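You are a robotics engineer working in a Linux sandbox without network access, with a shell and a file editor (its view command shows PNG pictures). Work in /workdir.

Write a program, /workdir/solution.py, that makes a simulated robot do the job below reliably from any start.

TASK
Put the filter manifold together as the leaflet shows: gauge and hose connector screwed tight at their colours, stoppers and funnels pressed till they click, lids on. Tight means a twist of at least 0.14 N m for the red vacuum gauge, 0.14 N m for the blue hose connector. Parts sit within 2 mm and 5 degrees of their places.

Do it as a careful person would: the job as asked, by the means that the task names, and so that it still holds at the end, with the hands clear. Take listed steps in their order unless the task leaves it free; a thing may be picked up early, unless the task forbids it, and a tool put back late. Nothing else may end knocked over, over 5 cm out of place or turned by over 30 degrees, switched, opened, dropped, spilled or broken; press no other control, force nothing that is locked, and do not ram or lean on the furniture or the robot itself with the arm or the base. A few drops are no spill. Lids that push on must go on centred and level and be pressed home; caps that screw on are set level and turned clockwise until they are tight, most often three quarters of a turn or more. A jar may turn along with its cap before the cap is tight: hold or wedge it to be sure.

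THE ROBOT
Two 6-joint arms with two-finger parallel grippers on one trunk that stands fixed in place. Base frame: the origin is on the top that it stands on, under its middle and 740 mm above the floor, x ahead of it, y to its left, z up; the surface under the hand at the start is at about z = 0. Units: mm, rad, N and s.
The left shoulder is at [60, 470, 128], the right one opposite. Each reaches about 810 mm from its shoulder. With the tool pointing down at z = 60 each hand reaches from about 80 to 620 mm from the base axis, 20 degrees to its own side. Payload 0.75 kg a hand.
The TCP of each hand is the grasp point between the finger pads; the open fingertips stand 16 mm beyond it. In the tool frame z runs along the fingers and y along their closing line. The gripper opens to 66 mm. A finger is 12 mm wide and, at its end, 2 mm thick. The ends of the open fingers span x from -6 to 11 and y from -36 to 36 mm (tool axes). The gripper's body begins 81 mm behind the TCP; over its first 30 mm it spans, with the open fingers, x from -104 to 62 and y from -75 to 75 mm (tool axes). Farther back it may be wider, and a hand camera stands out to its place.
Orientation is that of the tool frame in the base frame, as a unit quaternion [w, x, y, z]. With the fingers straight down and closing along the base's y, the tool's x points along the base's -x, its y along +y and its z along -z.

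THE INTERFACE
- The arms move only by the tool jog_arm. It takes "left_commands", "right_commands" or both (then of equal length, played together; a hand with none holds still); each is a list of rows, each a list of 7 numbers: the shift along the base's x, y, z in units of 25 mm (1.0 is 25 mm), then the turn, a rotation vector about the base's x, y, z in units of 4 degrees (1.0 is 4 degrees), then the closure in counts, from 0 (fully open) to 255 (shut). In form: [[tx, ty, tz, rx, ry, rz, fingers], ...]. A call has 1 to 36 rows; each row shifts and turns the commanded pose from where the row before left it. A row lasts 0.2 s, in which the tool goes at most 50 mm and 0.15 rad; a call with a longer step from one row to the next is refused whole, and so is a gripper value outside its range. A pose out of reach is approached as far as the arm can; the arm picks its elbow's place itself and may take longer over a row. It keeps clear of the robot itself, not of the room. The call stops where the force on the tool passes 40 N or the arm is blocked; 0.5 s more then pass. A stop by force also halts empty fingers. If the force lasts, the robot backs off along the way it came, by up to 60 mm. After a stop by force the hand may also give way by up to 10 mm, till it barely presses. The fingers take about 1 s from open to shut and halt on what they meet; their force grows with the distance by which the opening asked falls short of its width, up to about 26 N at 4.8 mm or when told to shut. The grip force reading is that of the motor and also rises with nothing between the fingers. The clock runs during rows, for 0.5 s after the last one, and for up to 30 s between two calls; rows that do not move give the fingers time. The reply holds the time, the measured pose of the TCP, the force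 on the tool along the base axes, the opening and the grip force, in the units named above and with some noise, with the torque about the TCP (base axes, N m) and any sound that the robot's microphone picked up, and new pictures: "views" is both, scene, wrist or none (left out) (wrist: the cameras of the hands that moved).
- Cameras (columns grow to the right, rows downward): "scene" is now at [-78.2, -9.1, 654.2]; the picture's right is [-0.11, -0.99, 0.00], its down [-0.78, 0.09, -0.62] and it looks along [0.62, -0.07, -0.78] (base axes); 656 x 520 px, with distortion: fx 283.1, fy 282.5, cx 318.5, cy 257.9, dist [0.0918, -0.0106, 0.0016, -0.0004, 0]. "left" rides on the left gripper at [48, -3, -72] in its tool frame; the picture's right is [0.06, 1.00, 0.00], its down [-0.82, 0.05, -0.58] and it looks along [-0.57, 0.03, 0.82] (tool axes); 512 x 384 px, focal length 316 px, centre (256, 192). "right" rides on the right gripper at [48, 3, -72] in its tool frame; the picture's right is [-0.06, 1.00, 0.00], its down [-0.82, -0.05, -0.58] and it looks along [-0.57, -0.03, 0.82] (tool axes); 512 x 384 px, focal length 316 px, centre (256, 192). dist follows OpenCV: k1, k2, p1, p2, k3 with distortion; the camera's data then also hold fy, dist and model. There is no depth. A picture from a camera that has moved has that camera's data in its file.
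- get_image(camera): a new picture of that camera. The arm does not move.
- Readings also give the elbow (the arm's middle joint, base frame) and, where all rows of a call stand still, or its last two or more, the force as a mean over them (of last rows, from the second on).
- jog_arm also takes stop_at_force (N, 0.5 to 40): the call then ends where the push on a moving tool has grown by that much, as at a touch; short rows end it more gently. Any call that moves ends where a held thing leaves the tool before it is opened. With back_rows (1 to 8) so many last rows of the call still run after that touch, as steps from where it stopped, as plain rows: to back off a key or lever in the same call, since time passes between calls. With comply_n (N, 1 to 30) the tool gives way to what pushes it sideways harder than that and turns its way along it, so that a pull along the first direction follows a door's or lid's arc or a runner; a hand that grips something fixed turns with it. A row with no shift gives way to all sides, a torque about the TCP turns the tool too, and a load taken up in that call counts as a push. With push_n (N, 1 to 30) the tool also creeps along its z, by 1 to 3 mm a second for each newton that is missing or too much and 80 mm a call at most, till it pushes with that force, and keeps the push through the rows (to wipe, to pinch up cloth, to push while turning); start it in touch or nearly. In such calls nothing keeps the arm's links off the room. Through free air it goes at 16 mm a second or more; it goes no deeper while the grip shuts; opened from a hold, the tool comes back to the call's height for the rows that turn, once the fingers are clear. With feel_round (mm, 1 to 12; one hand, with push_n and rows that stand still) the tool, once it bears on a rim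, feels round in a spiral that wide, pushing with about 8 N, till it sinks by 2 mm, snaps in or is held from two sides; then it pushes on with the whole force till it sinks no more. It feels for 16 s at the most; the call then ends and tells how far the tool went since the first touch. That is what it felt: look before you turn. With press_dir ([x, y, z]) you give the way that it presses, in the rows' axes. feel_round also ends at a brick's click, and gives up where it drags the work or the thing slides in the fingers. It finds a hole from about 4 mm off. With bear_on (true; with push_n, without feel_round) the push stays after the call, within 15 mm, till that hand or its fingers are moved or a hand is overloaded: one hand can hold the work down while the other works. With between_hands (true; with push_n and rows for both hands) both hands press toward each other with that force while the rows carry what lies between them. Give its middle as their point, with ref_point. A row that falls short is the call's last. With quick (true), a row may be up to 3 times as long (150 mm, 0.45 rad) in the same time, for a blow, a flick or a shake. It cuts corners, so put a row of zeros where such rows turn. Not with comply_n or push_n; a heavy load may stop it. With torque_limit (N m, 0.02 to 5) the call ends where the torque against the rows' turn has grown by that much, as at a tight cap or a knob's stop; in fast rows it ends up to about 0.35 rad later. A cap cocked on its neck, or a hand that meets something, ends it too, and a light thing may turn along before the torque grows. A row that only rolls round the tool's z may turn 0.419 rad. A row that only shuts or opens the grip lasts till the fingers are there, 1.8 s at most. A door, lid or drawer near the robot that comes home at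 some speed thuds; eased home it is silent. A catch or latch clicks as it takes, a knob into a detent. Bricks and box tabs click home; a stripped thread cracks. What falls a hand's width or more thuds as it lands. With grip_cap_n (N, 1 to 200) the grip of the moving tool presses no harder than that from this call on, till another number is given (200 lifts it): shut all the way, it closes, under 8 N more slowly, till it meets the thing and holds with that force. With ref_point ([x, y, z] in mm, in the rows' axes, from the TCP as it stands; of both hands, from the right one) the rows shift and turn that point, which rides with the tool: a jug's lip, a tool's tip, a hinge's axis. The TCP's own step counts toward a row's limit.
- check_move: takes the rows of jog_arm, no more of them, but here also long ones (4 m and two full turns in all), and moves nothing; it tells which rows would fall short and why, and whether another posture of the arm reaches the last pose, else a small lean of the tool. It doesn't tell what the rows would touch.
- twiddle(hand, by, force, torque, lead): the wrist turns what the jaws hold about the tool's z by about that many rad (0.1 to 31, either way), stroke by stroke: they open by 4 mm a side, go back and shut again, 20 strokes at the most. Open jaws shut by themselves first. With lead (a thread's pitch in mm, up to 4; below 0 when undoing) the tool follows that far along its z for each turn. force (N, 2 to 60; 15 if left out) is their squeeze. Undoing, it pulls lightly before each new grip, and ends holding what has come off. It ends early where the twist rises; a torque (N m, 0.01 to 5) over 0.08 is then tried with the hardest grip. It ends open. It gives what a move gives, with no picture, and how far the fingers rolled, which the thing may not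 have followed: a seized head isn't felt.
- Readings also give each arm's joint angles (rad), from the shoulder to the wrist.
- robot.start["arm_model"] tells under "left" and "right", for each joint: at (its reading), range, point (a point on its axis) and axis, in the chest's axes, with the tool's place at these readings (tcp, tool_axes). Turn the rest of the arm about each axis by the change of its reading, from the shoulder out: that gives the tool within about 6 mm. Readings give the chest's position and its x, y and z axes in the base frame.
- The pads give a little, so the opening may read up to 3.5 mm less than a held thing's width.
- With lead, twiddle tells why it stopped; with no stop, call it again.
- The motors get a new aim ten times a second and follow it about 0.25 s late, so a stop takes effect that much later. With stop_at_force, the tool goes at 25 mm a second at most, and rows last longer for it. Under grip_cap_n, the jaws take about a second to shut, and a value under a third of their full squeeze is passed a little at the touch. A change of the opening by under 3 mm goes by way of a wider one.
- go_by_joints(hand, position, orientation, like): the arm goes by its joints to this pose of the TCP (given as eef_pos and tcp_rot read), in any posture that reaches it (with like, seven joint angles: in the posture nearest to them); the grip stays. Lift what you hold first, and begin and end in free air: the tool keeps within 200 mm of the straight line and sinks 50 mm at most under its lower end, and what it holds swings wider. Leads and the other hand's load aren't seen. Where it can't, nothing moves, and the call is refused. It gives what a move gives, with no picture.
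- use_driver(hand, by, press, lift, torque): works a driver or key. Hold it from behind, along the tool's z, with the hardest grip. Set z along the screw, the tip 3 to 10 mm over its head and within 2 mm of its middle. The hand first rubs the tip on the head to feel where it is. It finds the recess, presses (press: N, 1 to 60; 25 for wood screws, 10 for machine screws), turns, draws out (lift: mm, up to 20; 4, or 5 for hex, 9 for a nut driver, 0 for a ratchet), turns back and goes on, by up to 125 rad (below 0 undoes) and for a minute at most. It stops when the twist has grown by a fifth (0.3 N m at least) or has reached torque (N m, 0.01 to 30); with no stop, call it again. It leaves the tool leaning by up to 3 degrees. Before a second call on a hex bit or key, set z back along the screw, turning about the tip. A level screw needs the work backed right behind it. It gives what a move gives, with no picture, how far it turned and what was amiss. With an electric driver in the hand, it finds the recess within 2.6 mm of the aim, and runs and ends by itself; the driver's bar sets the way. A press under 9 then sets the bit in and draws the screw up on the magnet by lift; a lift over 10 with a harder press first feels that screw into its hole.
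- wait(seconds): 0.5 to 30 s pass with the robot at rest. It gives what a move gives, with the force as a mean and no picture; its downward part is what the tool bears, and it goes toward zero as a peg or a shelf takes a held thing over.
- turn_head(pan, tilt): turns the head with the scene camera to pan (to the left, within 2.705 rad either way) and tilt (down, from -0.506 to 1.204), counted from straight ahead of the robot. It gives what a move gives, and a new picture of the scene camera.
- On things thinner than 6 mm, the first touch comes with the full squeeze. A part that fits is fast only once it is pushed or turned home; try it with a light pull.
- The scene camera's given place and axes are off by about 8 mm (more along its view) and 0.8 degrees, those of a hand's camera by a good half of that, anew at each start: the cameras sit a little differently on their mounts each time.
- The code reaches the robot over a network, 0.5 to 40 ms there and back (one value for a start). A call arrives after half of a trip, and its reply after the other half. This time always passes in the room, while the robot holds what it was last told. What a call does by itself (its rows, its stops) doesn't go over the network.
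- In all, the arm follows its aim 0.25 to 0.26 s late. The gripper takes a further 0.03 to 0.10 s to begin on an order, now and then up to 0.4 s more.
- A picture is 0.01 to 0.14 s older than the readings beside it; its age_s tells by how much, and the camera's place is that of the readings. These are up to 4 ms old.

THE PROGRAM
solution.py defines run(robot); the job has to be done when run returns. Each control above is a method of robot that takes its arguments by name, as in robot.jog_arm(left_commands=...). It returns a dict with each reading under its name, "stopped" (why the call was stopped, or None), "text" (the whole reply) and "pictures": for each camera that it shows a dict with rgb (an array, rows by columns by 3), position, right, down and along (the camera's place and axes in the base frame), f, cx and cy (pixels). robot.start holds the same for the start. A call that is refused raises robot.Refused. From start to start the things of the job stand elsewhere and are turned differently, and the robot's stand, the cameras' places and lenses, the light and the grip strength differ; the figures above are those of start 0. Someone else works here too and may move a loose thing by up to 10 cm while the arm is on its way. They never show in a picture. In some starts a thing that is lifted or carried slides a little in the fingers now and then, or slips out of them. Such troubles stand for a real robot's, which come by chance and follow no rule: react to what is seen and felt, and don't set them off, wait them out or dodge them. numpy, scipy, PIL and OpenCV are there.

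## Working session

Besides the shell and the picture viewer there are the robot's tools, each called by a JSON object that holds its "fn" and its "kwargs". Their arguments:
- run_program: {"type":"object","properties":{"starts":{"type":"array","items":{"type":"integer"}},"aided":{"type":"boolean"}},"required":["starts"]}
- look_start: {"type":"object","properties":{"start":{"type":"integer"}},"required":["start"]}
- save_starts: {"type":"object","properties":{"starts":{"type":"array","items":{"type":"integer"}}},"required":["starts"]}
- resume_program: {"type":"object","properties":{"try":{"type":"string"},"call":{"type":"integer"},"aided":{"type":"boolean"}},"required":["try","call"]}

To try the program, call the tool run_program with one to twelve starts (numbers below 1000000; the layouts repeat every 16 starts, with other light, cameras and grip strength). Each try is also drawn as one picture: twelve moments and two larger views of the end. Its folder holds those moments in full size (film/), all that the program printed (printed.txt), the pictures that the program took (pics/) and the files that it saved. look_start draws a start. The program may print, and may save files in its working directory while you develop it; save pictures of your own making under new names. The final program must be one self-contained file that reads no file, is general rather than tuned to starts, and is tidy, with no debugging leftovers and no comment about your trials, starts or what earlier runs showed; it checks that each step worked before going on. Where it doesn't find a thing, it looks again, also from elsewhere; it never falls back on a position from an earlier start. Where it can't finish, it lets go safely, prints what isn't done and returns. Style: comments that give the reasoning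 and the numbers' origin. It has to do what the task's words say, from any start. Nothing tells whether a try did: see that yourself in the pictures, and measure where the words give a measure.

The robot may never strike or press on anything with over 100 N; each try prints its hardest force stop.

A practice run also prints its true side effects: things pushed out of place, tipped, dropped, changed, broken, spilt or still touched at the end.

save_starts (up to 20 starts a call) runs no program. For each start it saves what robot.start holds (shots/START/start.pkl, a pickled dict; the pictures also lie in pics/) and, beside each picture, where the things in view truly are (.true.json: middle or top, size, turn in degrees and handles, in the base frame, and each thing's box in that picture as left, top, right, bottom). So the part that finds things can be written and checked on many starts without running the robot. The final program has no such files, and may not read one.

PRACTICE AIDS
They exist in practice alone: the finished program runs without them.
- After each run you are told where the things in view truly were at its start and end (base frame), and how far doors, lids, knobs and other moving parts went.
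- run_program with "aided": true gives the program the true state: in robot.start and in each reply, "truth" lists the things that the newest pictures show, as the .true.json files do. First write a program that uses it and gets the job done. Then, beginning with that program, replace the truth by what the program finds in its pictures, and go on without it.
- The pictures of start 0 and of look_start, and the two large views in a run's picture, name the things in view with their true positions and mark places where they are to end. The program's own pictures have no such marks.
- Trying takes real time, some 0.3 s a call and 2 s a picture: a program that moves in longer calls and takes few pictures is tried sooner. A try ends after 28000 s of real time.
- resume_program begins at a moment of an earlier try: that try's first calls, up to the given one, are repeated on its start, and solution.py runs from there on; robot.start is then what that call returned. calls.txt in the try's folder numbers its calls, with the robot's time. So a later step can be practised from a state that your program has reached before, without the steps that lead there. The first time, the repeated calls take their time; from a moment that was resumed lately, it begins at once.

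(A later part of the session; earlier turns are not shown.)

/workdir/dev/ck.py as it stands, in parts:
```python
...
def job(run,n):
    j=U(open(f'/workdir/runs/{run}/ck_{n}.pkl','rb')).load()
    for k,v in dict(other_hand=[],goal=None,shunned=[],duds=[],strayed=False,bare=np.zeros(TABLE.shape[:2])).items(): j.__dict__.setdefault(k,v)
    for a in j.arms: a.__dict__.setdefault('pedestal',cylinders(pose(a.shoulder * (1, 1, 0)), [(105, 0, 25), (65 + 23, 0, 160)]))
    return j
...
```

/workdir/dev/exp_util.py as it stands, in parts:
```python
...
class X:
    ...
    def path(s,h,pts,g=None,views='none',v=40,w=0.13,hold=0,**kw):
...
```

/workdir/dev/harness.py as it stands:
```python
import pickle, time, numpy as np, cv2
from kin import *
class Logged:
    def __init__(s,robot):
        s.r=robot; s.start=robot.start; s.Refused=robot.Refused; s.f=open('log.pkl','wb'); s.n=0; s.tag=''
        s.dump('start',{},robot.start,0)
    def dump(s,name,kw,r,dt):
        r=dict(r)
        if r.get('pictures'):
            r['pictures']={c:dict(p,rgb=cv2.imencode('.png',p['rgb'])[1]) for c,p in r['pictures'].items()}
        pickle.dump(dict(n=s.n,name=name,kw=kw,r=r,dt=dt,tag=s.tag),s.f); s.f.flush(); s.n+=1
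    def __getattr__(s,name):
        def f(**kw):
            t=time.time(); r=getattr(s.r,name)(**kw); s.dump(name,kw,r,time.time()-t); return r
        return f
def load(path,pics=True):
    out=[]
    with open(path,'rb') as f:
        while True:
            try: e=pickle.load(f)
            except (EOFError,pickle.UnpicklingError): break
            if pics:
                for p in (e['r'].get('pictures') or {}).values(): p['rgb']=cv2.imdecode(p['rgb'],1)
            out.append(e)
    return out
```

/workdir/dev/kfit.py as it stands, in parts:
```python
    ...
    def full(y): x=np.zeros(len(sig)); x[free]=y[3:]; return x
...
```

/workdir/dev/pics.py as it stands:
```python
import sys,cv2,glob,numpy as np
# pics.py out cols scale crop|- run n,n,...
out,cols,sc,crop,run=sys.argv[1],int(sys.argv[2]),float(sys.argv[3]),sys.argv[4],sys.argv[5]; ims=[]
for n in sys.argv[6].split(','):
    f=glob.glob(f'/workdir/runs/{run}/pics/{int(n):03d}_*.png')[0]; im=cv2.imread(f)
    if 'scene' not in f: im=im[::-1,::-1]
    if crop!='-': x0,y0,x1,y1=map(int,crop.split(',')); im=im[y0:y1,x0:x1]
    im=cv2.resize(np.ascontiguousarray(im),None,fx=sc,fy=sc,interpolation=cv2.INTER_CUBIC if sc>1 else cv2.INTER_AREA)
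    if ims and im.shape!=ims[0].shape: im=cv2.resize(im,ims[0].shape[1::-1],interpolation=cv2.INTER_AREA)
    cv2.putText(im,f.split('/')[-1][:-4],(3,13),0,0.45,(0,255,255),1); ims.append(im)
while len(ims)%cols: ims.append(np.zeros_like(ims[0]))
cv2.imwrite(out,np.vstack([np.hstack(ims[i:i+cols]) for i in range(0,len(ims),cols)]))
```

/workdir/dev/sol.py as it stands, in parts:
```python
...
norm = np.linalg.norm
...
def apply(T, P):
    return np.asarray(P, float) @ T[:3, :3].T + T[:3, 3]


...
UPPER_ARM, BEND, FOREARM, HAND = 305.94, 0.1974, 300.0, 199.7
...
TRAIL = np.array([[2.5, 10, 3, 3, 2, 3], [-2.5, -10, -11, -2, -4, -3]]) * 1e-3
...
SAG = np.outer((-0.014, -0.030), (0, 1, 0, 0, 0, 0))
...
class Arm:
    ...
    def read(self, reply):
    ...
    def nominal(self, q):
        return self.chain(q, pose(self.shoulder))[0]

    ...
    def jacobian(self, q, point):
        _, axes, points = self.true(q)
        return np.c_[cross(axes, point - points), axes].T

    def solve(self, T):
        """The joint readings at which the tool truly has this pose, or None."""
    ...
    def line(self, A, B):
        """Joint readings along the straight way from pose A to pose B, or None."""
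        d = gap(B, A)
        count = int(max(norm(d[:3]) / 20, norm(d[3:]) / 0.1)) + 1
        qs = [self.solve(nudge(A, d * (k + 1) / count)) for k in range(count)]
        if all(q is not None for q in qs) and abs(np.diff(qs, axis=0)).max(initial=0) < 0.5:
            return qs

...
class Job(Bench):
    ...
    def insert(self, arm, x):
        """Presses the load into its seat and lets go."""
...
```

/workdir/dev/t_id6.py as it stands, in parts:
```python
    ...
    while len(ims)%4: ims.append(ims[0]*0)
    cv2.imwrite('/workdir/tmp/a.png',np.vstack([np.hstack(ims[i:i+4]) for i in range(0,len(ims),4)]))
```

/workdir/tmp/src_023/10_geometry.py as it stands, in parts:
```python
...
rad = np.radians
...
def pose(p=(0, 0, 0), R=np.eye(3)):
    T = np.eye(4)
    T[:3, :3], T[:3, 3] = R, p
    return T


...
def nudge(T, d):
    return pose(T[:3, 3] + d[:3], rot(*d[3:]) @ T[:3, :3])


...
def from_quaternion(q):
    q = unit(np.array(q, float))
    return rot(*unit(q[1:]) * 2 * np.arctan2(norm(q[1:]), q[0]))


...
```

```bash
cd /workdir && cat dev/src/10_geometry.py | sed -n 1,99p | grep -n "def \|^[A-Z]" ; cat > dev/t_lead.py <<'E'
import sys,glob,re
sys.path.insert(0,'/workdir/dev')
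from ck import *
from scipy.spatial.transform import Rotation as Ro
out=[]
for d in sorted(sum([glob.glob('/workdir/runs/%s_*'%i) for i in sys.argv[1:]],[])):
    run=os.path.basename(d) if (os:=__import__('os')) else 0
    L=load(d+'/log.pkl',pics=False)
    for e in L: e['r'].pop('pictures',None)
    cks={int(f.split('_')[-1][:-4]) for f in glob.glob(d+'/ck_*')}
    T=open(d+'/notes.txt').read(); lows={}
    kind=None
    for l in T.splitlines():
        if ' STEP ' in l: kind=l.split()[2]
        if '  lower ' in l: lows[int(l.split()[0])]=(kind,[float(x) for x in re.findall(r'-?\d+\.\d*',l.split('lower')[1])][:9])
    j=job(run,min(cks)); arms={a.side:a for a in j.arms}
    for a in j.arms: a.offsets=np.zeros(6); a.stand=pose(a.shoulder)
    aim={}
    for e in L:
        for s,a in arms.items():
            q=np.delete(e['r'][s+'_joint angles'],2)
            if e['name']=='go_by_joints' and e['kw']['hand']==s:
                aim[s]=pose(e['kw']['position'],from_quaternion(e['kw']['orientation']))
            elif e['name']=='jog_arm' and s+'_commands' in e['kw'] and s in aim:
                rows=np.array(e['kw'][s+'_commands']); A=aim[s].copy()
                for r in rows: A=nudge(A,np.r_[r[:3]*25,r[3:6]*rad(4)])
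                if e['r']['stopped'] or 'out of reach' in e['r']['text']: A=a.nominal(q)
                aim[s]=A; qa=a.solve(A)
                if qa is not None: out.append(dict(run=run,n=e['n'],side=s,q=q,aim=qa,low=lows.get(e['n']),rows=len(rows),still=int((abs(rows[::-1,:6]).sum(1)>0).argmax()),tl='torque_limit' in e['kw'],T=pose(e['r'][s+'_eef_pos'],from_quaternion(e['r'][s+'_tcp_rot']))))
pickle.dump(out,open('/workdir/tmp/lead.pkl','wb')); print(len(out))
E
python dev/t_lead.py 021 022; cat > tmp/t4.py <<'E'
import pickle,numpy as np,sys
np.set_printoptions(precision=1,suppress=True,linewidth=200)
O=pickle.load(open('/workdir/tmp/lead.pkl','rb'))
for run,a,b in (('022_start113',575,595),('021_start100',364,384),('022_start118',538,552)):
    S=[o for o in O if o['run']==run and a<=o['n']<=b]; print(run,S[-1]['q'])
    for p,o in zip(S,S[1:]): print(o['n'],o['side'][0],o['rows'],'dq',((o['q']-p['q'])*1e3).round().astype(int),'lead',((o['aim']-o['q'])*1e3).round(1),o['low'] and o['low'][1][:3])
E
python tmp/t4.py
```

```text
3:Units are mm, rad and N. Poses are 4 x 4 matrices in the base frame. A small motion is six
16:UP = np.array([0.0, 0.0, 1.0])
21:def unit(v):
25:def cross(a, b):
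29:def rot(*vector):
33:def rotvec(R):
37:def angle(a, b):
41:def pose(p=(0, 0, 0), R=np.eye(3)):
47:def inv(T):
51:def apply(T, P):
55:def nudge(T, d):
59:def gap(A, B):
64:def shifted(T, d):
68:def bearing(v):
72:def flattened(T):
77:def lever(r):
84:def doubt(shift, turn, about=(0, 0, 0)):
90:def from_quaternion(q):
95:def to_quaternion(R):
17200
022_start113 [ 1.2  0.7  1.  -0.1  0.7  0. ]
576 r 26 dq [-1522  -102   -45   190   445  -565] lead [-11.1 -24.1 -19.9   3.2  10.6  -5.7] None
577 l 36 dq [  929   653  -382   426   116 -2220] lead [  9.  -16.2   7.3   8.4  -1.1   1.7] None
578 l 6 dq [  35  105   64   22 -129 -204] lead [ 4.5 -9.3 13.   1.2 -7.7  5.4] None
579 l 4 dq [ 33  21  58  21 -64  -9] lead [10.5 -9.2 16.8  9.2 -9.   2.4] None
580 l 3 dq [ 14   3  21   7 -26  -2] lead [  7.9 -10.8  20.8  12.2 -11.   -3.4] None
581 l 2 dq [  3   2  24  13 -21 -14] lead [  9.2 -12.8  18.4   5.9  -9.    1.7] None
582 l 2 dq [ 2  0  9 -4 -6  4] lead [ 12.2 -12.8  16.6  -1.  -10.2   5.8] None
583 l 3 dq [ 3  0  2 -3 -3  0] lead [  9.2 -12.8  14.6   2.   -7.2   5.8] None
584 l 1 dq [0 0 0 0 0 0] lead [  9.2 -12.8  14.6   2.   -7.2   5.8] None
585 l 7 dq [  2 -54 -28  -4  68  38] lead [  7.9 -54.    4.4   3.    1.7   8. ] None
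586 l 24 dq [ 827  202 -716 -541 -665 2426] lead [ 7.9 -7.8 -5.9  2.3  0.3  6.7] None
587 l 5 dq [  0  11  49   0 -54   2] lead [ 7.9 -9.8  0.1 -2.9 -4.  10.4] [-2.4, 1.6, 19.8]
588 l 3 dq [-15   3  14  -5 -30   3] lead [ 3.6 -7.8  1.4 -1.8 -6.  14. ] [8.9, 3.9, 14.0]
589 l 3 dq [ 15   7   7   0 -12  11] lead [  7.4 -12.8   1.5   6.6  -3.6   4.5] [-0.7, -0.8, 9.0]
590 l 3 dq [-15   0   2   3  -2 -13] lead [  4.3 -12.8   7.3  -4.8  -8.1  13. ] [8.9, 3.4, 7.6]
591 l 3 dq [ 17   4   0 -14  -1  13] lead [  6.9 -16.8   9.9   2.8  -9.1   6. ] [0.0, -0.4, 5.7]
592 l 3 dq [-10   0   5   7  -4  -2] lead [ -0.8 -16.8  12.6   1.7 -11.9   9.9] [4.9, 1.6, 4.6]
593 l 3 dq [ 1  0  0 -1 -2 -2] lead [ 15.5 -16.8  12.6  -1.5   6.8  14.4] [4.8, 1.4, 4.2]
594 l 3 dq [  2   0   3 -11  -1   4] lead [ 18.3 -17.9  15.8   7.5   4.3  17.1] [4.3, 1.4, 3.9]
595 l 4 dq [4 0 0 0 7 0] lead [ 14.5 -23.8  11.8   7.1  -6.   17.1] None
021_start100 [ 1.   0.6  1.1 -0.1  0.7  0.1]
365 l 23 dq [1096  110 -501 -606 -737 2392] lead [  9.4 -23.8   5.6 -13.7 -16.8  11.2] None
366 l 4 dq [  7   2  60 -17 -57  12] lead [  9.  -25.8   2.2 -12.9  -6.5  11.7] [-0.9, 1.5, 43.6]
367 l 2 dq [  0   0   3   1 -14   3] lead [  9.  -18.4  11.  -14.7 -14.8  13.2] [-0.2, -0.6, 43.5]
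368 l 2 dq [  0   7   7   0 -13   2] lead [  9.  -16.9   8.8 -17.2  -6.2  15.3] [-0.7, -1.1, 37.5]
369 l 2 dq [  0   2  11 -14  -5  16] lead [  9.  -16.1   4.6 -12.1  -6.1   5.6] [0.6, 0.9, 32.3]
370 l 2 dq [  2   1   3  23  -5 -27] lead [  7.  -15.4   7.7 -13.3 -11.2   6.7] [-3.0, -1.6, 30.2]
371 l 3 dq [-16   0  11  -2 -12   4] lead [  5.2 -15.4   0.6 -16.3  -4.4  10.1] [5.3, 4.0, 26.8]
372 l 2 dq [  9   4  -4 -22   5  17] lead [  8.5 -18.3   4.6  -8.  -11.8   4.1] [3.8, 3.1, 26.4]
373 l 2 dq [  5   0   0  21  -5 -12] lead [  8.8 -18.3   6.6 -14.8 -12.5   4.2] [-1.5, -1.1, 26.3]
374 l 2 dq [ 2  0  2 -9  7  5] lead [  6.8 -18.3   5.2  -8.   -4.2   3.9] [-2.5, 0.3, 24.9]
375 l 3 dq [ -5   0  16   7 -23   6] lead [ -5.9 -18.3   1.1 -22.4  -5.8   6.2] [-0.2, 0.9, 21.1]
376 l 2 dq [  3   2   0 -14  -3   3] lead [  4.7 -17.7   6.7 -21.  -14.3   4.2] [0.2, 0.4, 20.8]
377 l 2 dq [ -5  -2   8  17 -11 -14] lead [ -4.8 -13.2   2.8 -15.2 -10.2   1.5] [0.3, 0.1, 18.7]
378 l 3 dq [  4   2   4 -14  -5  14] lead [  4.3 -12.4   1.8  -6.9  -8.7  -2.4] [0.3, -0.0, 17.4]
379 l 2 dq [ 0  5  2  2 -4 -7] lead [  4.3 -13.5  -0.2  -3.   -4.7  -7.6] [0.1, -0.2, 14.3]
380 l 2 dq [0 2 1 4 0 0] lead [  5.  -13.4   2.8 -12.7  -8.9   6. ] [-0.7, 0.1, 11.1]
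381 l 2 dq [ 0  1  2 -2 -7  0] lead [  5.8 -13.3   8.9 -18.5 -14.2  11.7] [-0.4, -0.3, 10.4]
382 l 2 dq [  3   2   2 -14  -3   9] lead [  4.  -14.2  14.  -12.9 -19.9   8.7] [0.8, -0.5, 9.1]
383 l 2 dq [-5  2  5 14 -5  3] lead [ -4.7 -16.2  14.9 -13.7 -18.5  10.7] [0.3, -0.0, 6.7]
384 l 3 dq [ -7   0  11   0 -13   0] lead [  2.3 -16.2   3.9 -13.7  -5.5  10.7] None
022_start118 [ 1.2  0.6  1.1  0.   1.1 -0.1]
539 l 7 dq [  2 -55 -33  47  89 -49] lead [  1.3 -47.2  -0.6  -6.5  -3.6  -0.4] None
540 l 15 dq [  457   439 -1079   281   568  -749] lead [  0.7 -27.4  10.6   0.8 -10.6 -11.8] None
541 l 3 dq [ -7  -3  68   4 -67 -16] lead [ -1.2 -68.3  21.1  -1.1 -13.1  -6. ] [2.5, -0.4, 21.6]
542 l 2 dq [  3 -14  41  -6 -36   2] lead [  3.8 -64.9  16.9  -3.7 -15.8   4.1] [0.8, 0.4, 17.3]
543 l 2 dq [  4   0  10   0 -13   4] lead [  1.3 -64.9  22.5  -3.7 -19.8   3.4] [-0.4, -0.5, 15.0]
544 l 2 dq [ -4  -2  10   0 -10  -2] lead [ -3.6 -62.9  23.9   5.3 -20.3  -9.1] [1.2, 0.3, 12.2]
545 l 2 dq [ 0  0  2  9 -2 -5] lead [  3.  -62.9  30.1  -1.  -26.7  -4.1] [-0.4, -0.3, 12.1]
546 l 2 dq [  4   0   4 -16  -5  14] lead [  1.  -62.9  34.3   1.5 -29.7  -5.8] [0.2, -0.4, 11.3]
547 l 2 dq [ -4   0  15   0 -12  -2] lead [ -3.1 -62.9  27.    7.3 -24.  -13.2] [1.8, 1.3, 6.7]
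548 l 2 dq [ -1  -2   2  13  -4 -11] lead [ -2.1 -60.9  26.7   4.  -24.8 -12.5] [1.0, 0.7, 6.6]
549 l 2 dq [  3   0   0 -11   0   4] lead [  2.6 -60.9  28.1  -0.5 -28.2   2. ] [0.8, 0.6, 6.8]
550 l 2 dq [-5  0  2 11 -7 -7] lead [ -1.3 -60.9  34.6  -1.6 -32.3  -4.7] [2.4, 0.2, 6.7]
551 l 2 dq [ 3 -1 10 -6 16  3] lead [  4.2 -59.9  24.6  -4.2 -20.    4.1] [-1.1, 5.0, 2.8]
552 l 3 dq [ 2 -2  0  0  2  2] lead [  2.2 -57.9  24.6  -4.2 -22.    2.1] None
```

```bash
cd /workdir && cat > tmp/t5.py <<'E'
import pickle,numpy as np,sys
import matplotlib; matplotlib.use('Agg'); import matplotlib.pyplot as plt
O=pickle.load(open('/workdir/tmp/lead.pkl','rb'))
runs=[('022_start113','left'),('021_start100','left'),('022_start118','left'),('022_start115','left')]
fig,ax=plt.subplots(4,3,figsize=(17,11))
for r,(run,side) in enumerate(runs):
    S=[o for o in O if o['run']==run and o['side']==side]
    dq=np.array([o['q']-p['q'] for p,o in zip(S,S[1:])])*1e3; S=S[1:]
    lead=np.array([o['aim']-o['q'] for o in S])*1e3; n=np.array([o['n'] for o in S]); still=np.array([o['still'] for o in S]); q=np.array([o['q'] for o in S])
    for c,j in enumerate((0,3)):
        for s,col in((1,'r'),(-1,'b')):
            m=(dq[:,j]*s>20); ax[r,c].plot(n[m],lead[m,j],col+'o',mfc='none')
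            m=(dq[:,j]*s>2.5)&(dq[:,j]*s<=20); ax[r,c].plot(n[m],lead[m,j],col+'.')
        ax[r,c].set_ylim(-25,25); ax[r,c].set_title(f'{run} j{j}'); ax[r,c].grid()
    for s,col in((1,'r'),(-1,'b')):
        m=(dq[:,0]*s>20); ax[r,2].plot(q[m,2],lead[m,0],col+'o',mfc='none')
        m=(dq[:,0]*s>2.5)&(dq[:,0]*s<=20); ax[r,2].plot(q[m,2],lead[m,0],col+'.')
    ax[r,2].set_ylim(-25,25); ax[r,2].grid()
plt.tight_layout(); plt.savefig('/workdir/tmp/a.png',dpi=80)
E
python tmp/t5.py
```

```text
Traceback (most recent call last):
  File "/workdir/tmp/t5.py", line 2, in <module>
    import matplotlib; matplotlib.use('Agg'); import matplotlib.pyplot as plt
    ^^^^^^^^^^^^^^^^^
ModuleNotFoundError: No module named 'matplotlib'
```

View /workdir/tmp/a.png

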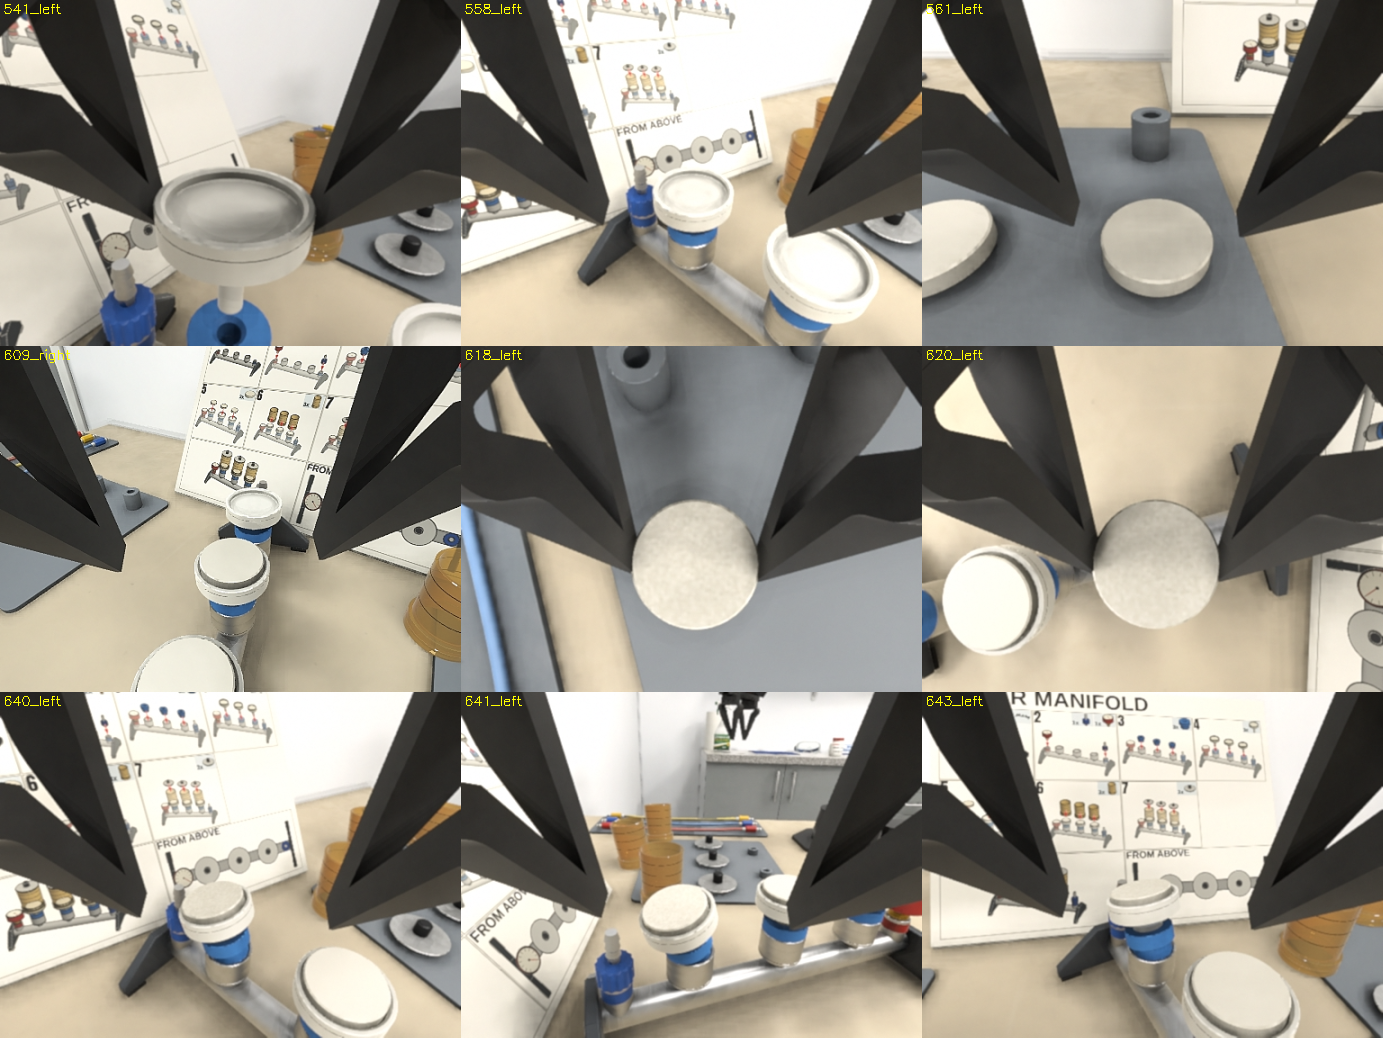

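```bash
cd /workdir && cat > tmp/t5.py <<'E'
import pickle,numpy as np,sys,cv2
O=pickle.load(open('/workdir/tmp/lead.pkl','rb'))
runs=[('022_start113','left'),('021_start100','left'),('022_start118','left'),('022_start115','left')]
W,H=440,230; im=np.full((4*H,3*W,3),255,np.uint8)
def plot(r,c,x,y,x0,x1,col,big,title):
    cv2.rectangle(im,(c*W,r*H),(c*W+W-1,r*H+H-1),(0,0,0)); cv2.putText(im,title,(c*W+4,r*H+14),0,.45,(0,0,0))
    for g in(-10,0,10): cv2.line(im,(c*W,int(r*H+H/2-g*H/50)),(c*W+W,int(r*H+H/2-g*H/50)),(200,200,200))
    for a,b in zip(x,y): cv2.circle(im,(int(c*W+(a-x0)/(x1-x0)*W),int(r*H+H/2-np.clip(b,-24,24)*H/50)),4 if big else 2,col,1 if big else -1)
for r,(run,side) in enumerate(runs):
    S=[o for o in O if o['run']==run and o['side']==side]
    dq=np.array([o['q']-p['q'] for p,o in zip(S,S[1:])])*1e3; S=S[1:]
    lead=np.array([o['aim']-o['q'] for o in S])*1e3; n=np.arange(len(S)); q=np.array([o['q'] for o in S])
    for s,col in((1,(0,0,255)),(-1,(255,0,0))):
        for big in(0,1):
            for c,j in enumerate((0,3,0)):
                m=(dq[:,j]*s>20) if big else (dq[:,j]*s>2.5)&(dq[:,j]*s<=20)
                if c<2: plot(r,c,n[m],lead[m,j],0,len(n),col,big,f'{run} j{j} vs time')
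                else: plot(r,c,q[m,2],lead[m,j],0.6,2.8,col,big,'j0 vs elbow')
cv2.imwrite('/workdir/tmp/a.png',im)
E
python tmp/t5.py
```

```text
(no output)
```

View /workdir/tmp/a.png

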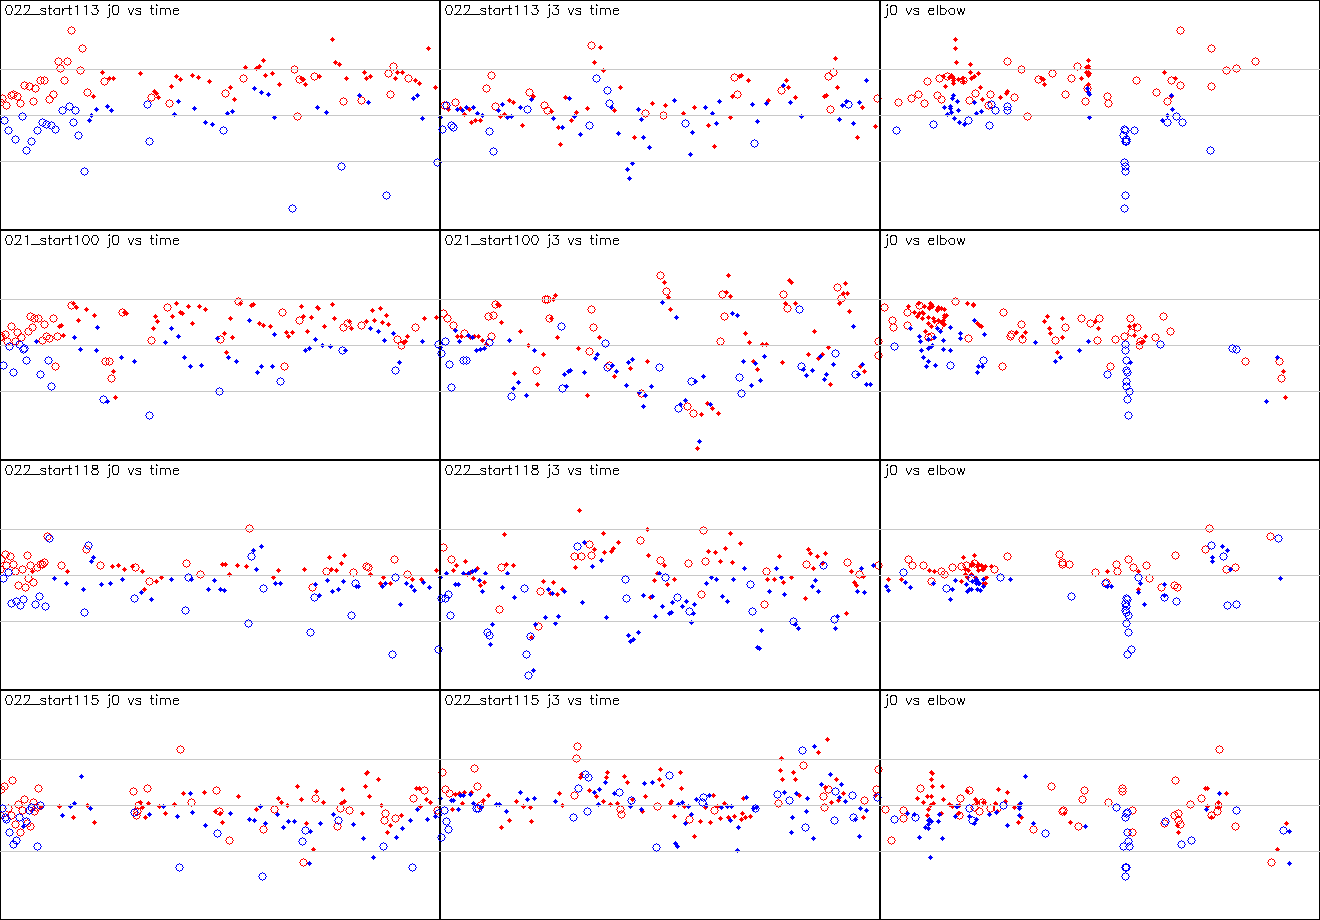

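```bash
cd /workdir && cat > tmp/t6.py <<'E'
import pickle,numpy as np,sys,itertools
sys.path.insert(0,'/workdir/dev')
from sol import TRAIL,SAG,BEND
np.set_printoptions(precision=1,suppress=True,linewidth=200)
O=pickle.load(open('/workdir/tmp/lead.pkl','rb')); G={}
for o in O: G.setdefault((o['run'],o['side']),[]).append(o)
def sag(q): return SAG*(np.sin([q[1]+BEND,q[1]+q[2],q[1]+q[2]+q[4]])@(1,.55,.2))
def sim(thr,gain,need_rest,common,clip=.01,rel=0):
    E=[[] for _ in range(6)]
    for S in G.values():
        tr=TRAIL.copy(); head=np.zeros(6)
        for p,o in zip(S,S[1:]):
            dq=o['q']-p['q']; lead=o['aim']-o['q']; way=np.sign(dq)*(abs(dq)>1.5e-3); ex=tr+sag(o['q'])
            contact=(o['low'] and o['low'][1][8]>6.5) or (p['low'] and p['low'][1][8]>6.5) or o['tl'] or p['tl']
            pred=np.where(way>0,ex[0],ex[1])
            if rel: pred=pred+rel*((p['aim']-p['q'])-np.where(head>0,ex[0],ex[1]))
            if o['low'] and p['low'] and not contact:
                for j in range(6):
                    if way[j]*head[j]<0: E[j].append((lead-pred)[j]*way[j])
            head=np.where(way!=0,way,head)
            if contact or o['still']<need_rest: continue
            err=(lead-np.where(way>0,ex[0],ex[1])).clip(-clip,clip)*(abs(dq)>thr)
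            tr[0]+=err*np.where(way>0,gain,common); tr[1]+=err*np.where(way<0,gain,common)
    return E
def show(name,E): print('%-34s'%name,' | '.join('%5.1f %4.1f %4.1f'%(np.mean(e)*1e3,np.sqrt(np.mean(np.square(e)))*1e3,np.percentile(np.abs(e),99)*1e3) for e in E))
print([len(e) for e in sim(.02,.25,0,0)],' mean rms p99 (negative mean = overshoot)')
show('now',sim(.02,.25,0,0)); show('settled',sim(.02,.25,1,0)); show('none',sim(9,0,1,0)); show('none rel',sim(9,0,1,0,rel=1))
for thr,gain,common,rel in [(.0015,.25,0,0),(.0015,.5,0,0),(.0015,.3,.2,0),(.0015,.4,.3,0),(.0015,.5,.4,0),(.0015,.5,.25,0),(.0015,.7,.6,0),(.003,.4,.3,0),(.005,.4,.3,0),(.0015,.3,.25,.3),(.0015,.15,.1,.5)]:
    show(str((thr,gain,common,rel)),sim(thr,gain,1,common,rel=rel))
E
python tmp/t6.py
```

```text
[2239, 119, 161, 2377, 534, 2364]  mean rms p99 (negative mean = overshoot)
now                                 -0.9  2.7  8.8 |   1.3  9.6 47.6 |  -1.3  9.6 30.0 |  -1.2  4.1 13.3 |  -0.6  5.8 16.9 |  -1.1  4.8 15.1
settled                             -0.2  2.4  7.0 |   1.4  9.5 46.6 |  -1.5  9.8 31.3 |  -1.2  4.1 13.0 |  -0.2  6.0 17.2 |  -1.1  4.9 14.9
none                                 0.0  2.4  7.2 |   0.8  9.4 38.8 |  -3.2 13.3 48.1 |  -0.4  4.1 12.9 |   0.1  8.1 22.3 |  -0.2  4.6 12.4
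none rel                            -1.7  3.7  9.4 | -12.8 21.8 47.7 |  -7.9 13.0 24.0 |  -3.1  5.5 13.8 |  -1.5  7.3 17.4 |  -3.3  6.2 15.9
(0.0015, 0.25, 0, 0)                 0.3  2.0  6.1 |   2.3  9.5 43.0 |  -0.7  9.4 30.0 |   0.0  3.6 11.8 |   0.0  5.4 15.9 |   0.1  4.2 13.4
(0.0015, 0.5, 0, 0)                  0.4  2.1  6.8 |   2.8 10.0 43.9 |   0.2  9.5 30.1 |   0.3  3.8 12.0 |   0.4  5.6 16.1 |   0.5  4.3 13.1
(0.0015, 0.3, 0.2, 0)                0.3  2.0  6.1 |   1.5  9.3 42.4 |  -1.2  9.3 28.4 |   0.0  3.4 10.5 |   0.3  5.1 14.3 |  -0.2  3.9 11.9
(0.0015, 0.4, 0.3, 0)                0.3  2.0  5.8 |   1.1  9.4 42.7 |  -1.3  9.4 27.7 |   0.1  3.4 10.4 |   0.4  5.2 14.7 |  -0.1  3.9 11.0
(0.0015, 0.5, 0.4, 0)                0.3  2.0  5.9 |   0.7  9.5 43.3 |  -1.5  9.4 26.2 |   0.1  3.4 10.0 |   0.5  5.4 15.0 |  -0.0  4.0 11.2
(0.0015, 0.5, 0.25, 0)               0.4  2.0  6.1 |   1.7  9.6 43.2 |  -0.6  9.3 27.7 |   0.2  3.5 10.9 |   0.4  5.4 14.7 |   0.3  4.1 11.8
(0.0015, 0.7, 0.6, 0)                0.4  2.0  5.9 |  -0.1  9.7 44.7 |  -1.8  9.6 23.0 |   0.3  3.5  9.9 |   0.5  5.6 15.6 |   0.1  4.2 11.9
(0.003, 0.4, 0.3, 0)                 0.3  2.0  5.9 |   1.6  9.5 44.9 |  -1.4  9.4 30.2 |   0.1  3.4 10.4 |   0.4  5.2 14.8 |  -0.1  3.9 11.5
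(0.005, 0.4, 0.3, 0)                 0.3  2.1  6.5 |   1.7  9.6 44.6 |  -1.3  9.4 30.9 |   0.1  3.4 11.0 |   0.4  5.2 14.9 |  -0.1  4.0 12.3
(0.0015, 0.3, 0.25, 0.3)            -0.2  1.9  5.4 |  -2.6 10.4 44.2 |  -2.9  9.4 25.4 |  -0.6  3.4 10.0 |  -0.1  5.3 14.4 |  -1.2  4.1 11.3
(0.0015, 0.15, 0.1, 0.5)            -0.6  2.1  6.1 |  -4.9 12.5 44.4 |  -3.9  9.7 23.7 |  -1.2  3.6 10.4 |  -0.9  5.6 15.7 |  -1.9  4.5 12.6
```

```bash
cd /workdir && sed -n 75,142p dev/src/20_shapes.py; cat dev/t_off.py; python dev/pics.py tmp/a.png 2 2.2 130,140,400,384 024_start141 600,571
```

```text
    def edges(self, eye, spacing):
        front, rows = self.normal @ eye > self.offset, [np.zeros((0, 10))]
        for a, b, i, j in self.lines:
            if front[i] != front[j]:
                count = max(1, int(norm(b - a) / spacing))
                rest = np.r_[unit(b - a), unit(self.normal[i] + self.normal[j]), 1]
                rows.append(np.c_[a + (np.arange(count)[:, None] + 0.5) / count * (b - a), np.tile(rest, (count, 1))])
        return np.concatenate(rows)

    def hides(self, eye, P):
        rate = (P - eye) @ self.normal.T + 1e-9
        t = (self.offset - self.normal @ eye) / rate
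        return np.where(rate < 0, t, 0).max(1) < np.where(rate > 0, t, 1).min(1).clip(max=1)


def box(x, y, z):
    return [(x[0], y[0], z), (x[1], y[0], z), (x[1], y[1], z), (x[0], y[1], z)]


# All sizes below were measured by fitting these outlines to close pictures from many sides.
# A model is a list of (solid, its pose in the model). A part's origin is the middle of its bottom.
CUP_X, PORT_X = (-82.8, 0.0, 82.8), 138.3        # along the manifold, from its red to its blue end
CUP = Lathe((0, 47.4, 0, 0), (14, 49.4, 0, 0), (18, 51.4, .5, 1), (18, 75, 1, 0), (16.6, 75, 0, 0),
            (15, 73.9, 1, 0), (15, 54, 0, 0), (0, 54, 0, 0))
PORT = Lathe((0, 36, 0, 0), (11.1, 36, 0, 0), (11.1, 49.4, 1, 1), (11.1, 59.2, 1, 0), (11.1, 62, 1, 0),
             (6.1, 62, 0, 0), (5.4, 61.3, 1, 0), (5.4, 50, 0, 0), (0, 50, 0, 0))
TUBE = Lathe((0, -150, 0, 0), (12.5, -150, 0, 0), (12.5, -125, 0, .5), (12.5, 125, 0, 0), (12.5, 150, 0, 0),
             (0, 150, 0, 0))
FOOT = Prism(*([(x, *yz) for yz in ((-60, 3), (60, 3), (60, 13.5), (20, 47.5), (-20, 47.5), (-60, 13.5))]
               for x in (-4.5, 4.5)), plain=[0])
MANIFOLD = ([(CUP, pose((x, 0, 0))) for x in CUP_X] + [(PORT, pose((s * PORT_X, 0, 0))) for s in (-1, 1)]
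            + [(FOOT, pose((s * 156.5, 0, 0))) for s in (-1, 1)] + [(TUBE, pose((0, 0, 30), rot(0, np.pi / 2, 0)))])

# The leaflet's board leans back by 30 degrees. Its origin is the middle of its foot.
BOARD = [(Prism(box((0, 3), (-214, 214), 0), box((0, 3), (-214, 214), 297)), pose(R=rot(0, rad(30), 0)))]

SHAPES = dict(
    gauge=Lathe((0, 0, 0, 0), (3.5, 0, 0, 0), (4.5, 1, .5, 1), (4.5, 10, 0, 0), (8.7, 10, .5, .5), (8.7, 22.3, 0, 0),
                (19.9, 22.3, 0, 0), (21, 23.4, 1, 1), (21, 40.9, 1, 0), (19.9, 42, 0, 0), (18.9, 42, 1, 0),
                (0, 42, 0, 0)),
    connector=Lathe((0, 0, 0, 0), (3.8, 0, .7, 0), (4.8, 1, 0, 1), (4.8, 10.8, 0, 0), (12.6, 10.8, 1, 1),
                    (12.6, 25.8, 1, 0), (4, 25.8, 0, .6), (4, 32.6, 0, 0), (5.2, 32.6, 0, .6), (4, 38.7, 0, 0),
                    (5.2, 38.7, 0, .6), (4, 44.9, 0, 0), (5.2, 44.9, 0, .6), (4, 51, 1.5, 0), (0, 51, 0, 0)),
    stopper=Lathe((0, 0, 0, 0), (12, 0, .5, 1), (14.55, 3.4, .5, 1), (14.55, 14.6, 0, 0), (18, 14.6, 1, 1),
                  (18, 25, 1, 0), (7.35, 25, 1, 0), (5.3, 23.2, 1, 0), (5.3, 1, 0, 0), (0, 1, 0, 0)),
    base=Lathe((0, 0, 0, 0), (3.9, 0, 0, 0), (4.9, 1, .5, 1), (4.9, 25, 0, 0), (10.8, 25, 1, 1), (10.8, 28.6, 0, 1),
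               (26, 38, 1, 1), (26, 50.5, 1, 0), (23.7, 50.5, 1, 0), (23.4, 46, .5, 0), (0, 46, 0, 0)),
    frit=Lathe((0, 0, 0, 0), (21.5, 0, 0, 0), (22, 1.5, 1, 1), (22, 9, 1, 0), (0, 9, 0, 0)),
    funnel=Lathe((26.5, 0, 0, 0), (30, 0, 1, 1), (30, 14.7, .5, 0), (27.4, 14.8, 0, 1), (29.1, 78, 1, 0),
                 (26.6, 78, 1, 0), (25, 14, 0, 0), (26.5, 0, 0, 0)),
    lid=Lathe((0, 0, 0, 0), (23.3, 0, -1, 0), (24, 6, 0, 0), (30, 6, -1, 0), (30, 8.5, 1, 0), (7.9, 9.6, 1, 1),
              (7.9, 23.5, 1, 0), (6.5, 25, .5, 0), (0, 25, 0, 0)))

# A finger in the tool frame, with its tip's inner face at y = 0: a wedge, and the bow behind it.
TIP_X, TIP_Z = 4.6, 15.4                          # the middle of the tip's edge
FINGER = Prism(box((-0.4, 9.6), (-0.07, 1.67), TIP_Z), box((-20.25, 20.6), (5.4, 26), -40))
BOW = Prism(box((-20, 23), (5, 22), -37), box((-25, 31), (6, 27), -52))


def fingers(opening):
    mirrors = [np.diag([1.0, s, 1, 1]) @ pose((0, opening / 2, 0)) for s in (-1, 1)]
    return [(solid, T) for T in mirrors for solid in (FINGER, BOW)]


def moved(model, T):
    return [(solid, T @ S) for solid, S in model]


import sys,glob,re; sys.path.insert(0,'/workdir/dev')
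import numpy as np
from harness import load
np.set_printoptions(precision=1,suppress=True,linewidth=200)
allo={}
for run in sys.argv[1:]:
  for d in sorted(glob.glob('/workdir/runs/%s_*'%run)):
    L=load(d+'/log.pkl',pics=False)
    ts=[e['r'].get('truth') for e in L if e['r'].get('truth')]
    if not ts: continue
    t=ts[-1]
    st=[np.array(x['centre']) for x in t if x['name']=='blue stopper' and 70<x['centre'][2]<78]
    row=[]
    for name in ('filter base','glass frit','filter funnel','funnel lid'):
        for x in t:
            if x['name']==name and st:
                c=np.array(x['centre']); s=min(st,key=lambda s:np.linalg.norm((s-c)[:2])); o=(c-s)[:2]
                if np.linalg.norm(o)<10:
                    allo.setdefault(name,[]).append(o)
                    if name=='funnel lid': row.append('%s t%s'%(o,x['tilt']))
    cam=[re.findall(r'array\(\[([^\]]*)\]',l)[0].replace(' ','') for l in open(d+'/notes.txt') if ' inspect lid' in l]
    print(d[-12:],*row,'cam',*cam[-3:])
for k,v in allo.items():
    v=np.array(v); print(k,len(v),'rms/axis %.2f'%np.sqrt((v**2).mean()),'max',np.sort(np.linalg.norm(v,axis=1))[-6:])
```

View /workdir/tmp/a.png

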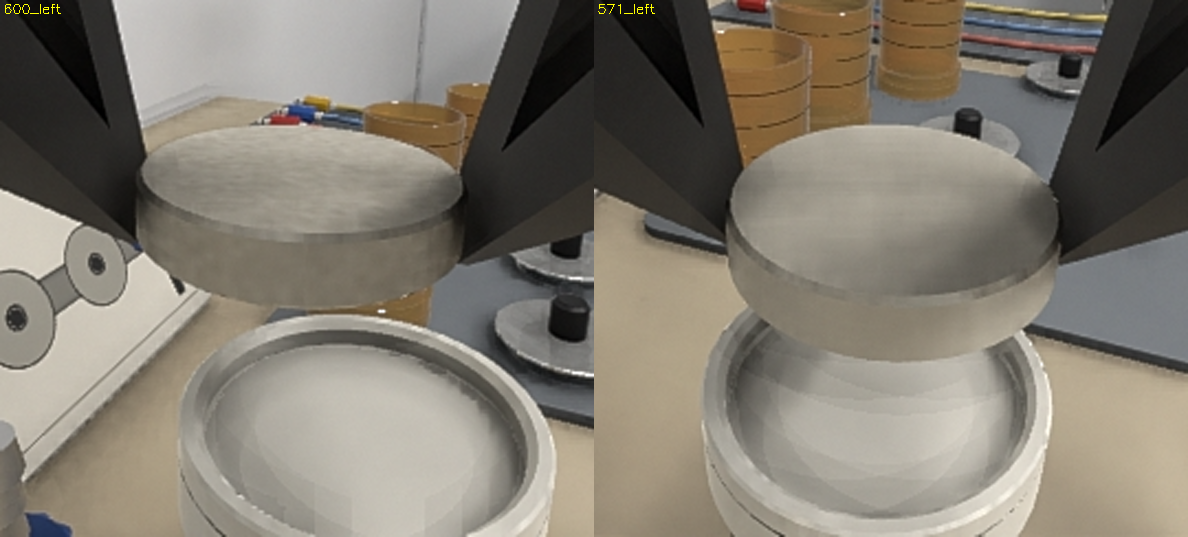

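```bash
cd /workdir && cat > tmp/t7.py <<'E'
import pickle,numpy as np,sys,itertools,glob
sys.path.insert(0,'/workdir/dev')
from sol import *
np.set_printoptions(precision=1,suppress=True,linewidth=200)
O=pickle.load(open('/workdir/tmp/lead.pkl','rb')); G={}
for o in O: G.setdefault((o['run'],o['side']),[]).append(o)
def sag(q): return SAG*(np.sin([q[1]+BEND,q[1]+q[2],q[1]+q[2]+q[4]])@(1,.55,.2))
R=[]
for (run,side),S in G.items():
    calls=[l.split() for l in open(f'/workdir/runs/{run}/calls.txt')]
    rows=0; k=0
    for p,o in zip(S,S[1:]):
        if o['rows']==1 and o['still']==0 and o['n']>0 and calls[o['n']-1][3]=='go_by_joints': pass
        if calls[o['n']-1][3]=='go_by_joints' and abs(o['aim']-p['aim']).max()>0: rows=0;k=0
        rows+=o['rows']-o['still']; k+=1
        dq=o['q']-p['q']; lead=o['aim']-o['q']; way=np.sign(dq)*(abs(dq)>3e-3); ex=TRAIL+sag(o['q'])
        if o['still']<1 or o['tl'] or (o['low'] and o['low'][1][8]>6): continue
        e=np.where(way!=0,lead-np.where(way>0,ex[0],ex[1]),np.nan); R.append(np.r_[rows,k,e*1e3,o['q'][2]])
R=np.array(R); print(len(R))
for a,b in((0,3),(3,8),(8,20),(20,40),(40,80),(80,160),(160,999)):
    m=(R[:,1]>=a)&(R[:,1]<b); print('calls',a,m.sum(),np.sqrt(np.nanmean(R[m,2:8]**2,0)))
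for a,b in((0,20),(20,50),(50,150),(150,300),(300,600),(600,1200),(1200,9999)):
    m=(R[:,0]>=a)&(R[:,0]<b); print('rows',a,m.sum(),np.sqrt(np.nanmean(R[m,2:8]**2,0)))
E
python tmp/t7.py; grep -n "anchor" dev/src/*.py
```

```text
11706
calls 0 96 [2.2 4.9 8.3 3.  5.  4.6]
calls 3 238 [2.2 4.4 7.5 3.5 5.2 4.3]
calls 8 513 [3.4 4.8 3.8 3.1 3.8 4.9]
calls 20 796 [3.6 7.5 6.8 4.1 6.  5.7]
calls 40 1057 [4.2 9.7 9.1 5.5 7.7 8.6]
calls 80 2276 [ 3.7 10.8  9.4  4.9  7.5 10.8]
calls 160 6730 [3.1 9.5 9.1 4.3 7.  6. ]
rows 0 0 [nan nan nan nan nan nan]
rows 20 106 [2.3 4.9 8.4 3.1 5.1 4.5]
rows 50 265 [2.3 4.4 7.1 3.4 5.1 4.3]
rows 150 518 [3.5 4.8 4.  3.2 3.8 4.9]
rows 300 1390 [3.7 8.1 7.6 4.8 6.8 6. ]
rows 600 2198 [ 3.8 11.2  9.9  5.2  8.  10.8]
rows 1200 7229 [3.1 9.5 9.  4.3 6.8 6.5]
dev/src/40_arm.py:172:    def anchor(self):
dev/src/70_job.py:435:                arm.anchor()
dev/src/70_job.py:438:        arm.anchor()
dev/src/70_job.py:491:        arm.anchor()
dev/src/70_job.py:548:                    arm.anchor()/workdir/tmp/t7.py:23: RuntimeWarning: Mean of empty slice
  m=(R[:,0]>=a)&(R[:,0]<b); print('rows',a,m.sum(),np.sqrt(np.nanmean(R[m,2:8]**2,0)))
```

```bash
cd /workdir && cat > tmp/t8.py <<'E'
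import pickle,numpy as np,sys,itertools,glob
sys.path.insert(0,'/workdir/dev')
from ck import *
np.set_printoptions(precision=2,suppress=True,linewidth=200)
O=pickle.load(open('/workdir/tmp/lead.pkl','rb')); G={}
for o in O: G.setdefault((o['run'],o['side']),[]).append(o)
j=job('023_start135',160); arms={a.side:a for a in j.arms}
for a in j.arms: a.offsets=np.zeros(6); a.stand=pose(a.shoulder)
def sag(q): return SAG*(np.sin([q[1]+BEND,q[1]+q[2],q[1]+q[2]+q[4]])@(1,.55,.2))
for S in G.values():
    for p,o in zip(S,S[1:]):
        o['contact']=bool((o['low'] and o['low'][1][8]>6.5) or (p['low'] and p['low'][1][8]>6.5) or o['tl'] or p['tl'])
        o['sag']=sag(o['q']); o['test']=bool(o['low'] and p['low'] and not o['contact'] and o['low'][1][2]>dict(gauge=9.3,connector=10.2,stopper=13,base=26.5,frit=5,funnel=8,lid=6.8)[o['low'][0]]+1)
        if o['test']: o['J']=arms[o['side']].jacobian(o['q'],apply(o['T'],(4.6,0,25)))
def table(thr,gain,need_rest,common):
    D=[]
    for S in G.values():
        tr=TRAIL.copy(); head=np.zeros(6)
        for p,o in zip(S,S[1:]):
            dq=o['q']-p['q']; lead=o['aim']-o['q']; way=np.sign(dq)*(abs(dq)>1.5e-3); ex=tr+o['sag']
            if o['test']: D.append((p['q'],p['aim'],o['q'],o['aim'],head,ex[0],ex[1],o['J']))
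            head=np.where(way!=0,way,head)
            if o['contact'] or o['still']<need_rest: continue
            err=(lead-np.where(way>0,ex[0],ex[1])).clip(-.01,.01)*(abs(dq)>thr)
            tr[0]+=err*np.where(way>0,gain,common); tr[1]+=err*np.where(way<0,gain,common)
    return [np.array(x) for x in zip(*D)]
def ev(D,rel,scale=1.,width=None):
    q0,a0,q1,a1,head,P,M,J=D; lead=a0-q0; W=(P-M)*scale if width is None else np.broadcast_to(width,P.shape); W=W.clip(0)
    plus=np.where(head>0,lead,rel*(lead+W)+(1-rel)*P); minus=np.where(head<0,lead,rel*(lead-W)+(1-rel)*M)
    plus=np.maximum(plus,lead); minus=np.minimum(minus,lead)
    pred=np.clip(q0,a1-plus,a1-minus); return np.einsum('nij,nj->ni',J,pred-q1)
def show(name,e):
    l=norm(e[:,:2],axis=1); print('%-28s lateral'%name,np.percentile(l,[50,80,95,99,99.8]),'z',np.percentile(abs(e[:,2]),[50,95,99]),'tilt',np.percentile(norm(e[:,3:5],axis=1)*57,[50,95]))
if __name__=='__main__':
    D0=table(.02,.25,0,0); print(len(D0[0])); show('now',ev(D0,0))
    D1=table(.02,.25,1,0); show('settled',ev(D1,0))
    D2=table(.002,.25,1,0); show('small',ev(D2,0)); 
    D3=table(.002,.4,1,.3); show('common',ev(D3,0)); show('common rel',ev(D3,1)); show('common half rel',ev(D3,.5))
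    Dn=table(9,0,1,0)
    for s in(.4,.6,.8,1): show('fixed rel %.1f'%s,ev(Dn,1,s))
    for s in(.6,.8,1): show('settled rel %.1f'%s,ev(D1,1,s))
    from scipy.optimize import minimize
    f=lambda x:np.mean(np.minimum(norm(ev(Dn,1,np.abs(x))[:,:3],axis=1),5)**2)
    r=minimize(f,np.ones(6)*.7,method='Powell',options=dict(xtol=.02,ftol=1e-3)); print(abs(r.x),abs(r.x)*(TRAIL[0]-TRAIL[1])*1e3); show('best',ev(Dn,1,abs(r.x)))
E
python tmp/t8.py
```

```text
2148
now                          lateral [0.93 1.62 2.73 4.23 6.86] z [0.88 3.03 4.31] tilt [0.21 0.48]
settled                      lateral [0.88 1.55 2.43 3.74 4.33] z [0.88 3.04 4.42] tilt [0.2  0.48]
small                        lateral [0.84 1.41 2.18 3.23 4.09] z [0.87 3.04 4.36] tilt [0.2  0.47]
common                       lateral [0.81 1.33 2.1  3.12 3.99] z [0.87 3.03 4.41] tilt [0.2  0.46]
common rel                   lateral [0.87 1.46 2.21 3.26 3.94] z [0.88 3.05 4.64] tilt [0.21 0.5 ]
common half rel              lateral [0.81 1.33 2.08 3.1  3.85] z [0.87 3.02 4.51] tilt [0.2  0.46]
fixed rel 0.4                lateral [1.13 1.92 2.78 3.55 4.36] z [0.88 3.18 7.19] tilt [0.22 0.52]
fixed rel 0.6                lateral [0.98 1.62 2.45 3.21 4.13] z [0.88 3.22 6.1 ] tilt [0.21 0.51]
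fixed rel 0.8                lateral [0.86 1.46 2.26 3.3  3.93] z [0.89 3.15 5.02] tilt [0.21 0.49]
fixed rel 1.0                lateral [0.84 1.41 2.21 3.32 3.97] z [0.89 3.05 4.63] tilt [0.2  0.49]
settled rel 0.6              lateral [0.98 1.64 2.55 3.29 3.9 ] z [0.88 3.22 6.11] tilt [0.21 0.51]
settled rel 0.8              lateral [0.97 1.63 2.5  3.48 4.11] z [0.89 3.15 5.02] tilt [0.21 0.53]
settled rel 1.0              lateral [0.99 1.77 2.76 3.79 4.45] z [0.89 3.06 4.78] tilt [0.22 0.55]
[0.96 0.96 0.63 0.61 0.65 0.02] [ 4.81 19.28  8.8   3.05  3.87  0.15]
best                         lateral [0.83 1.4  2.15 3.19 3.89] z [0.88 3.04 4.63] tilt [0.21 0.49]
```

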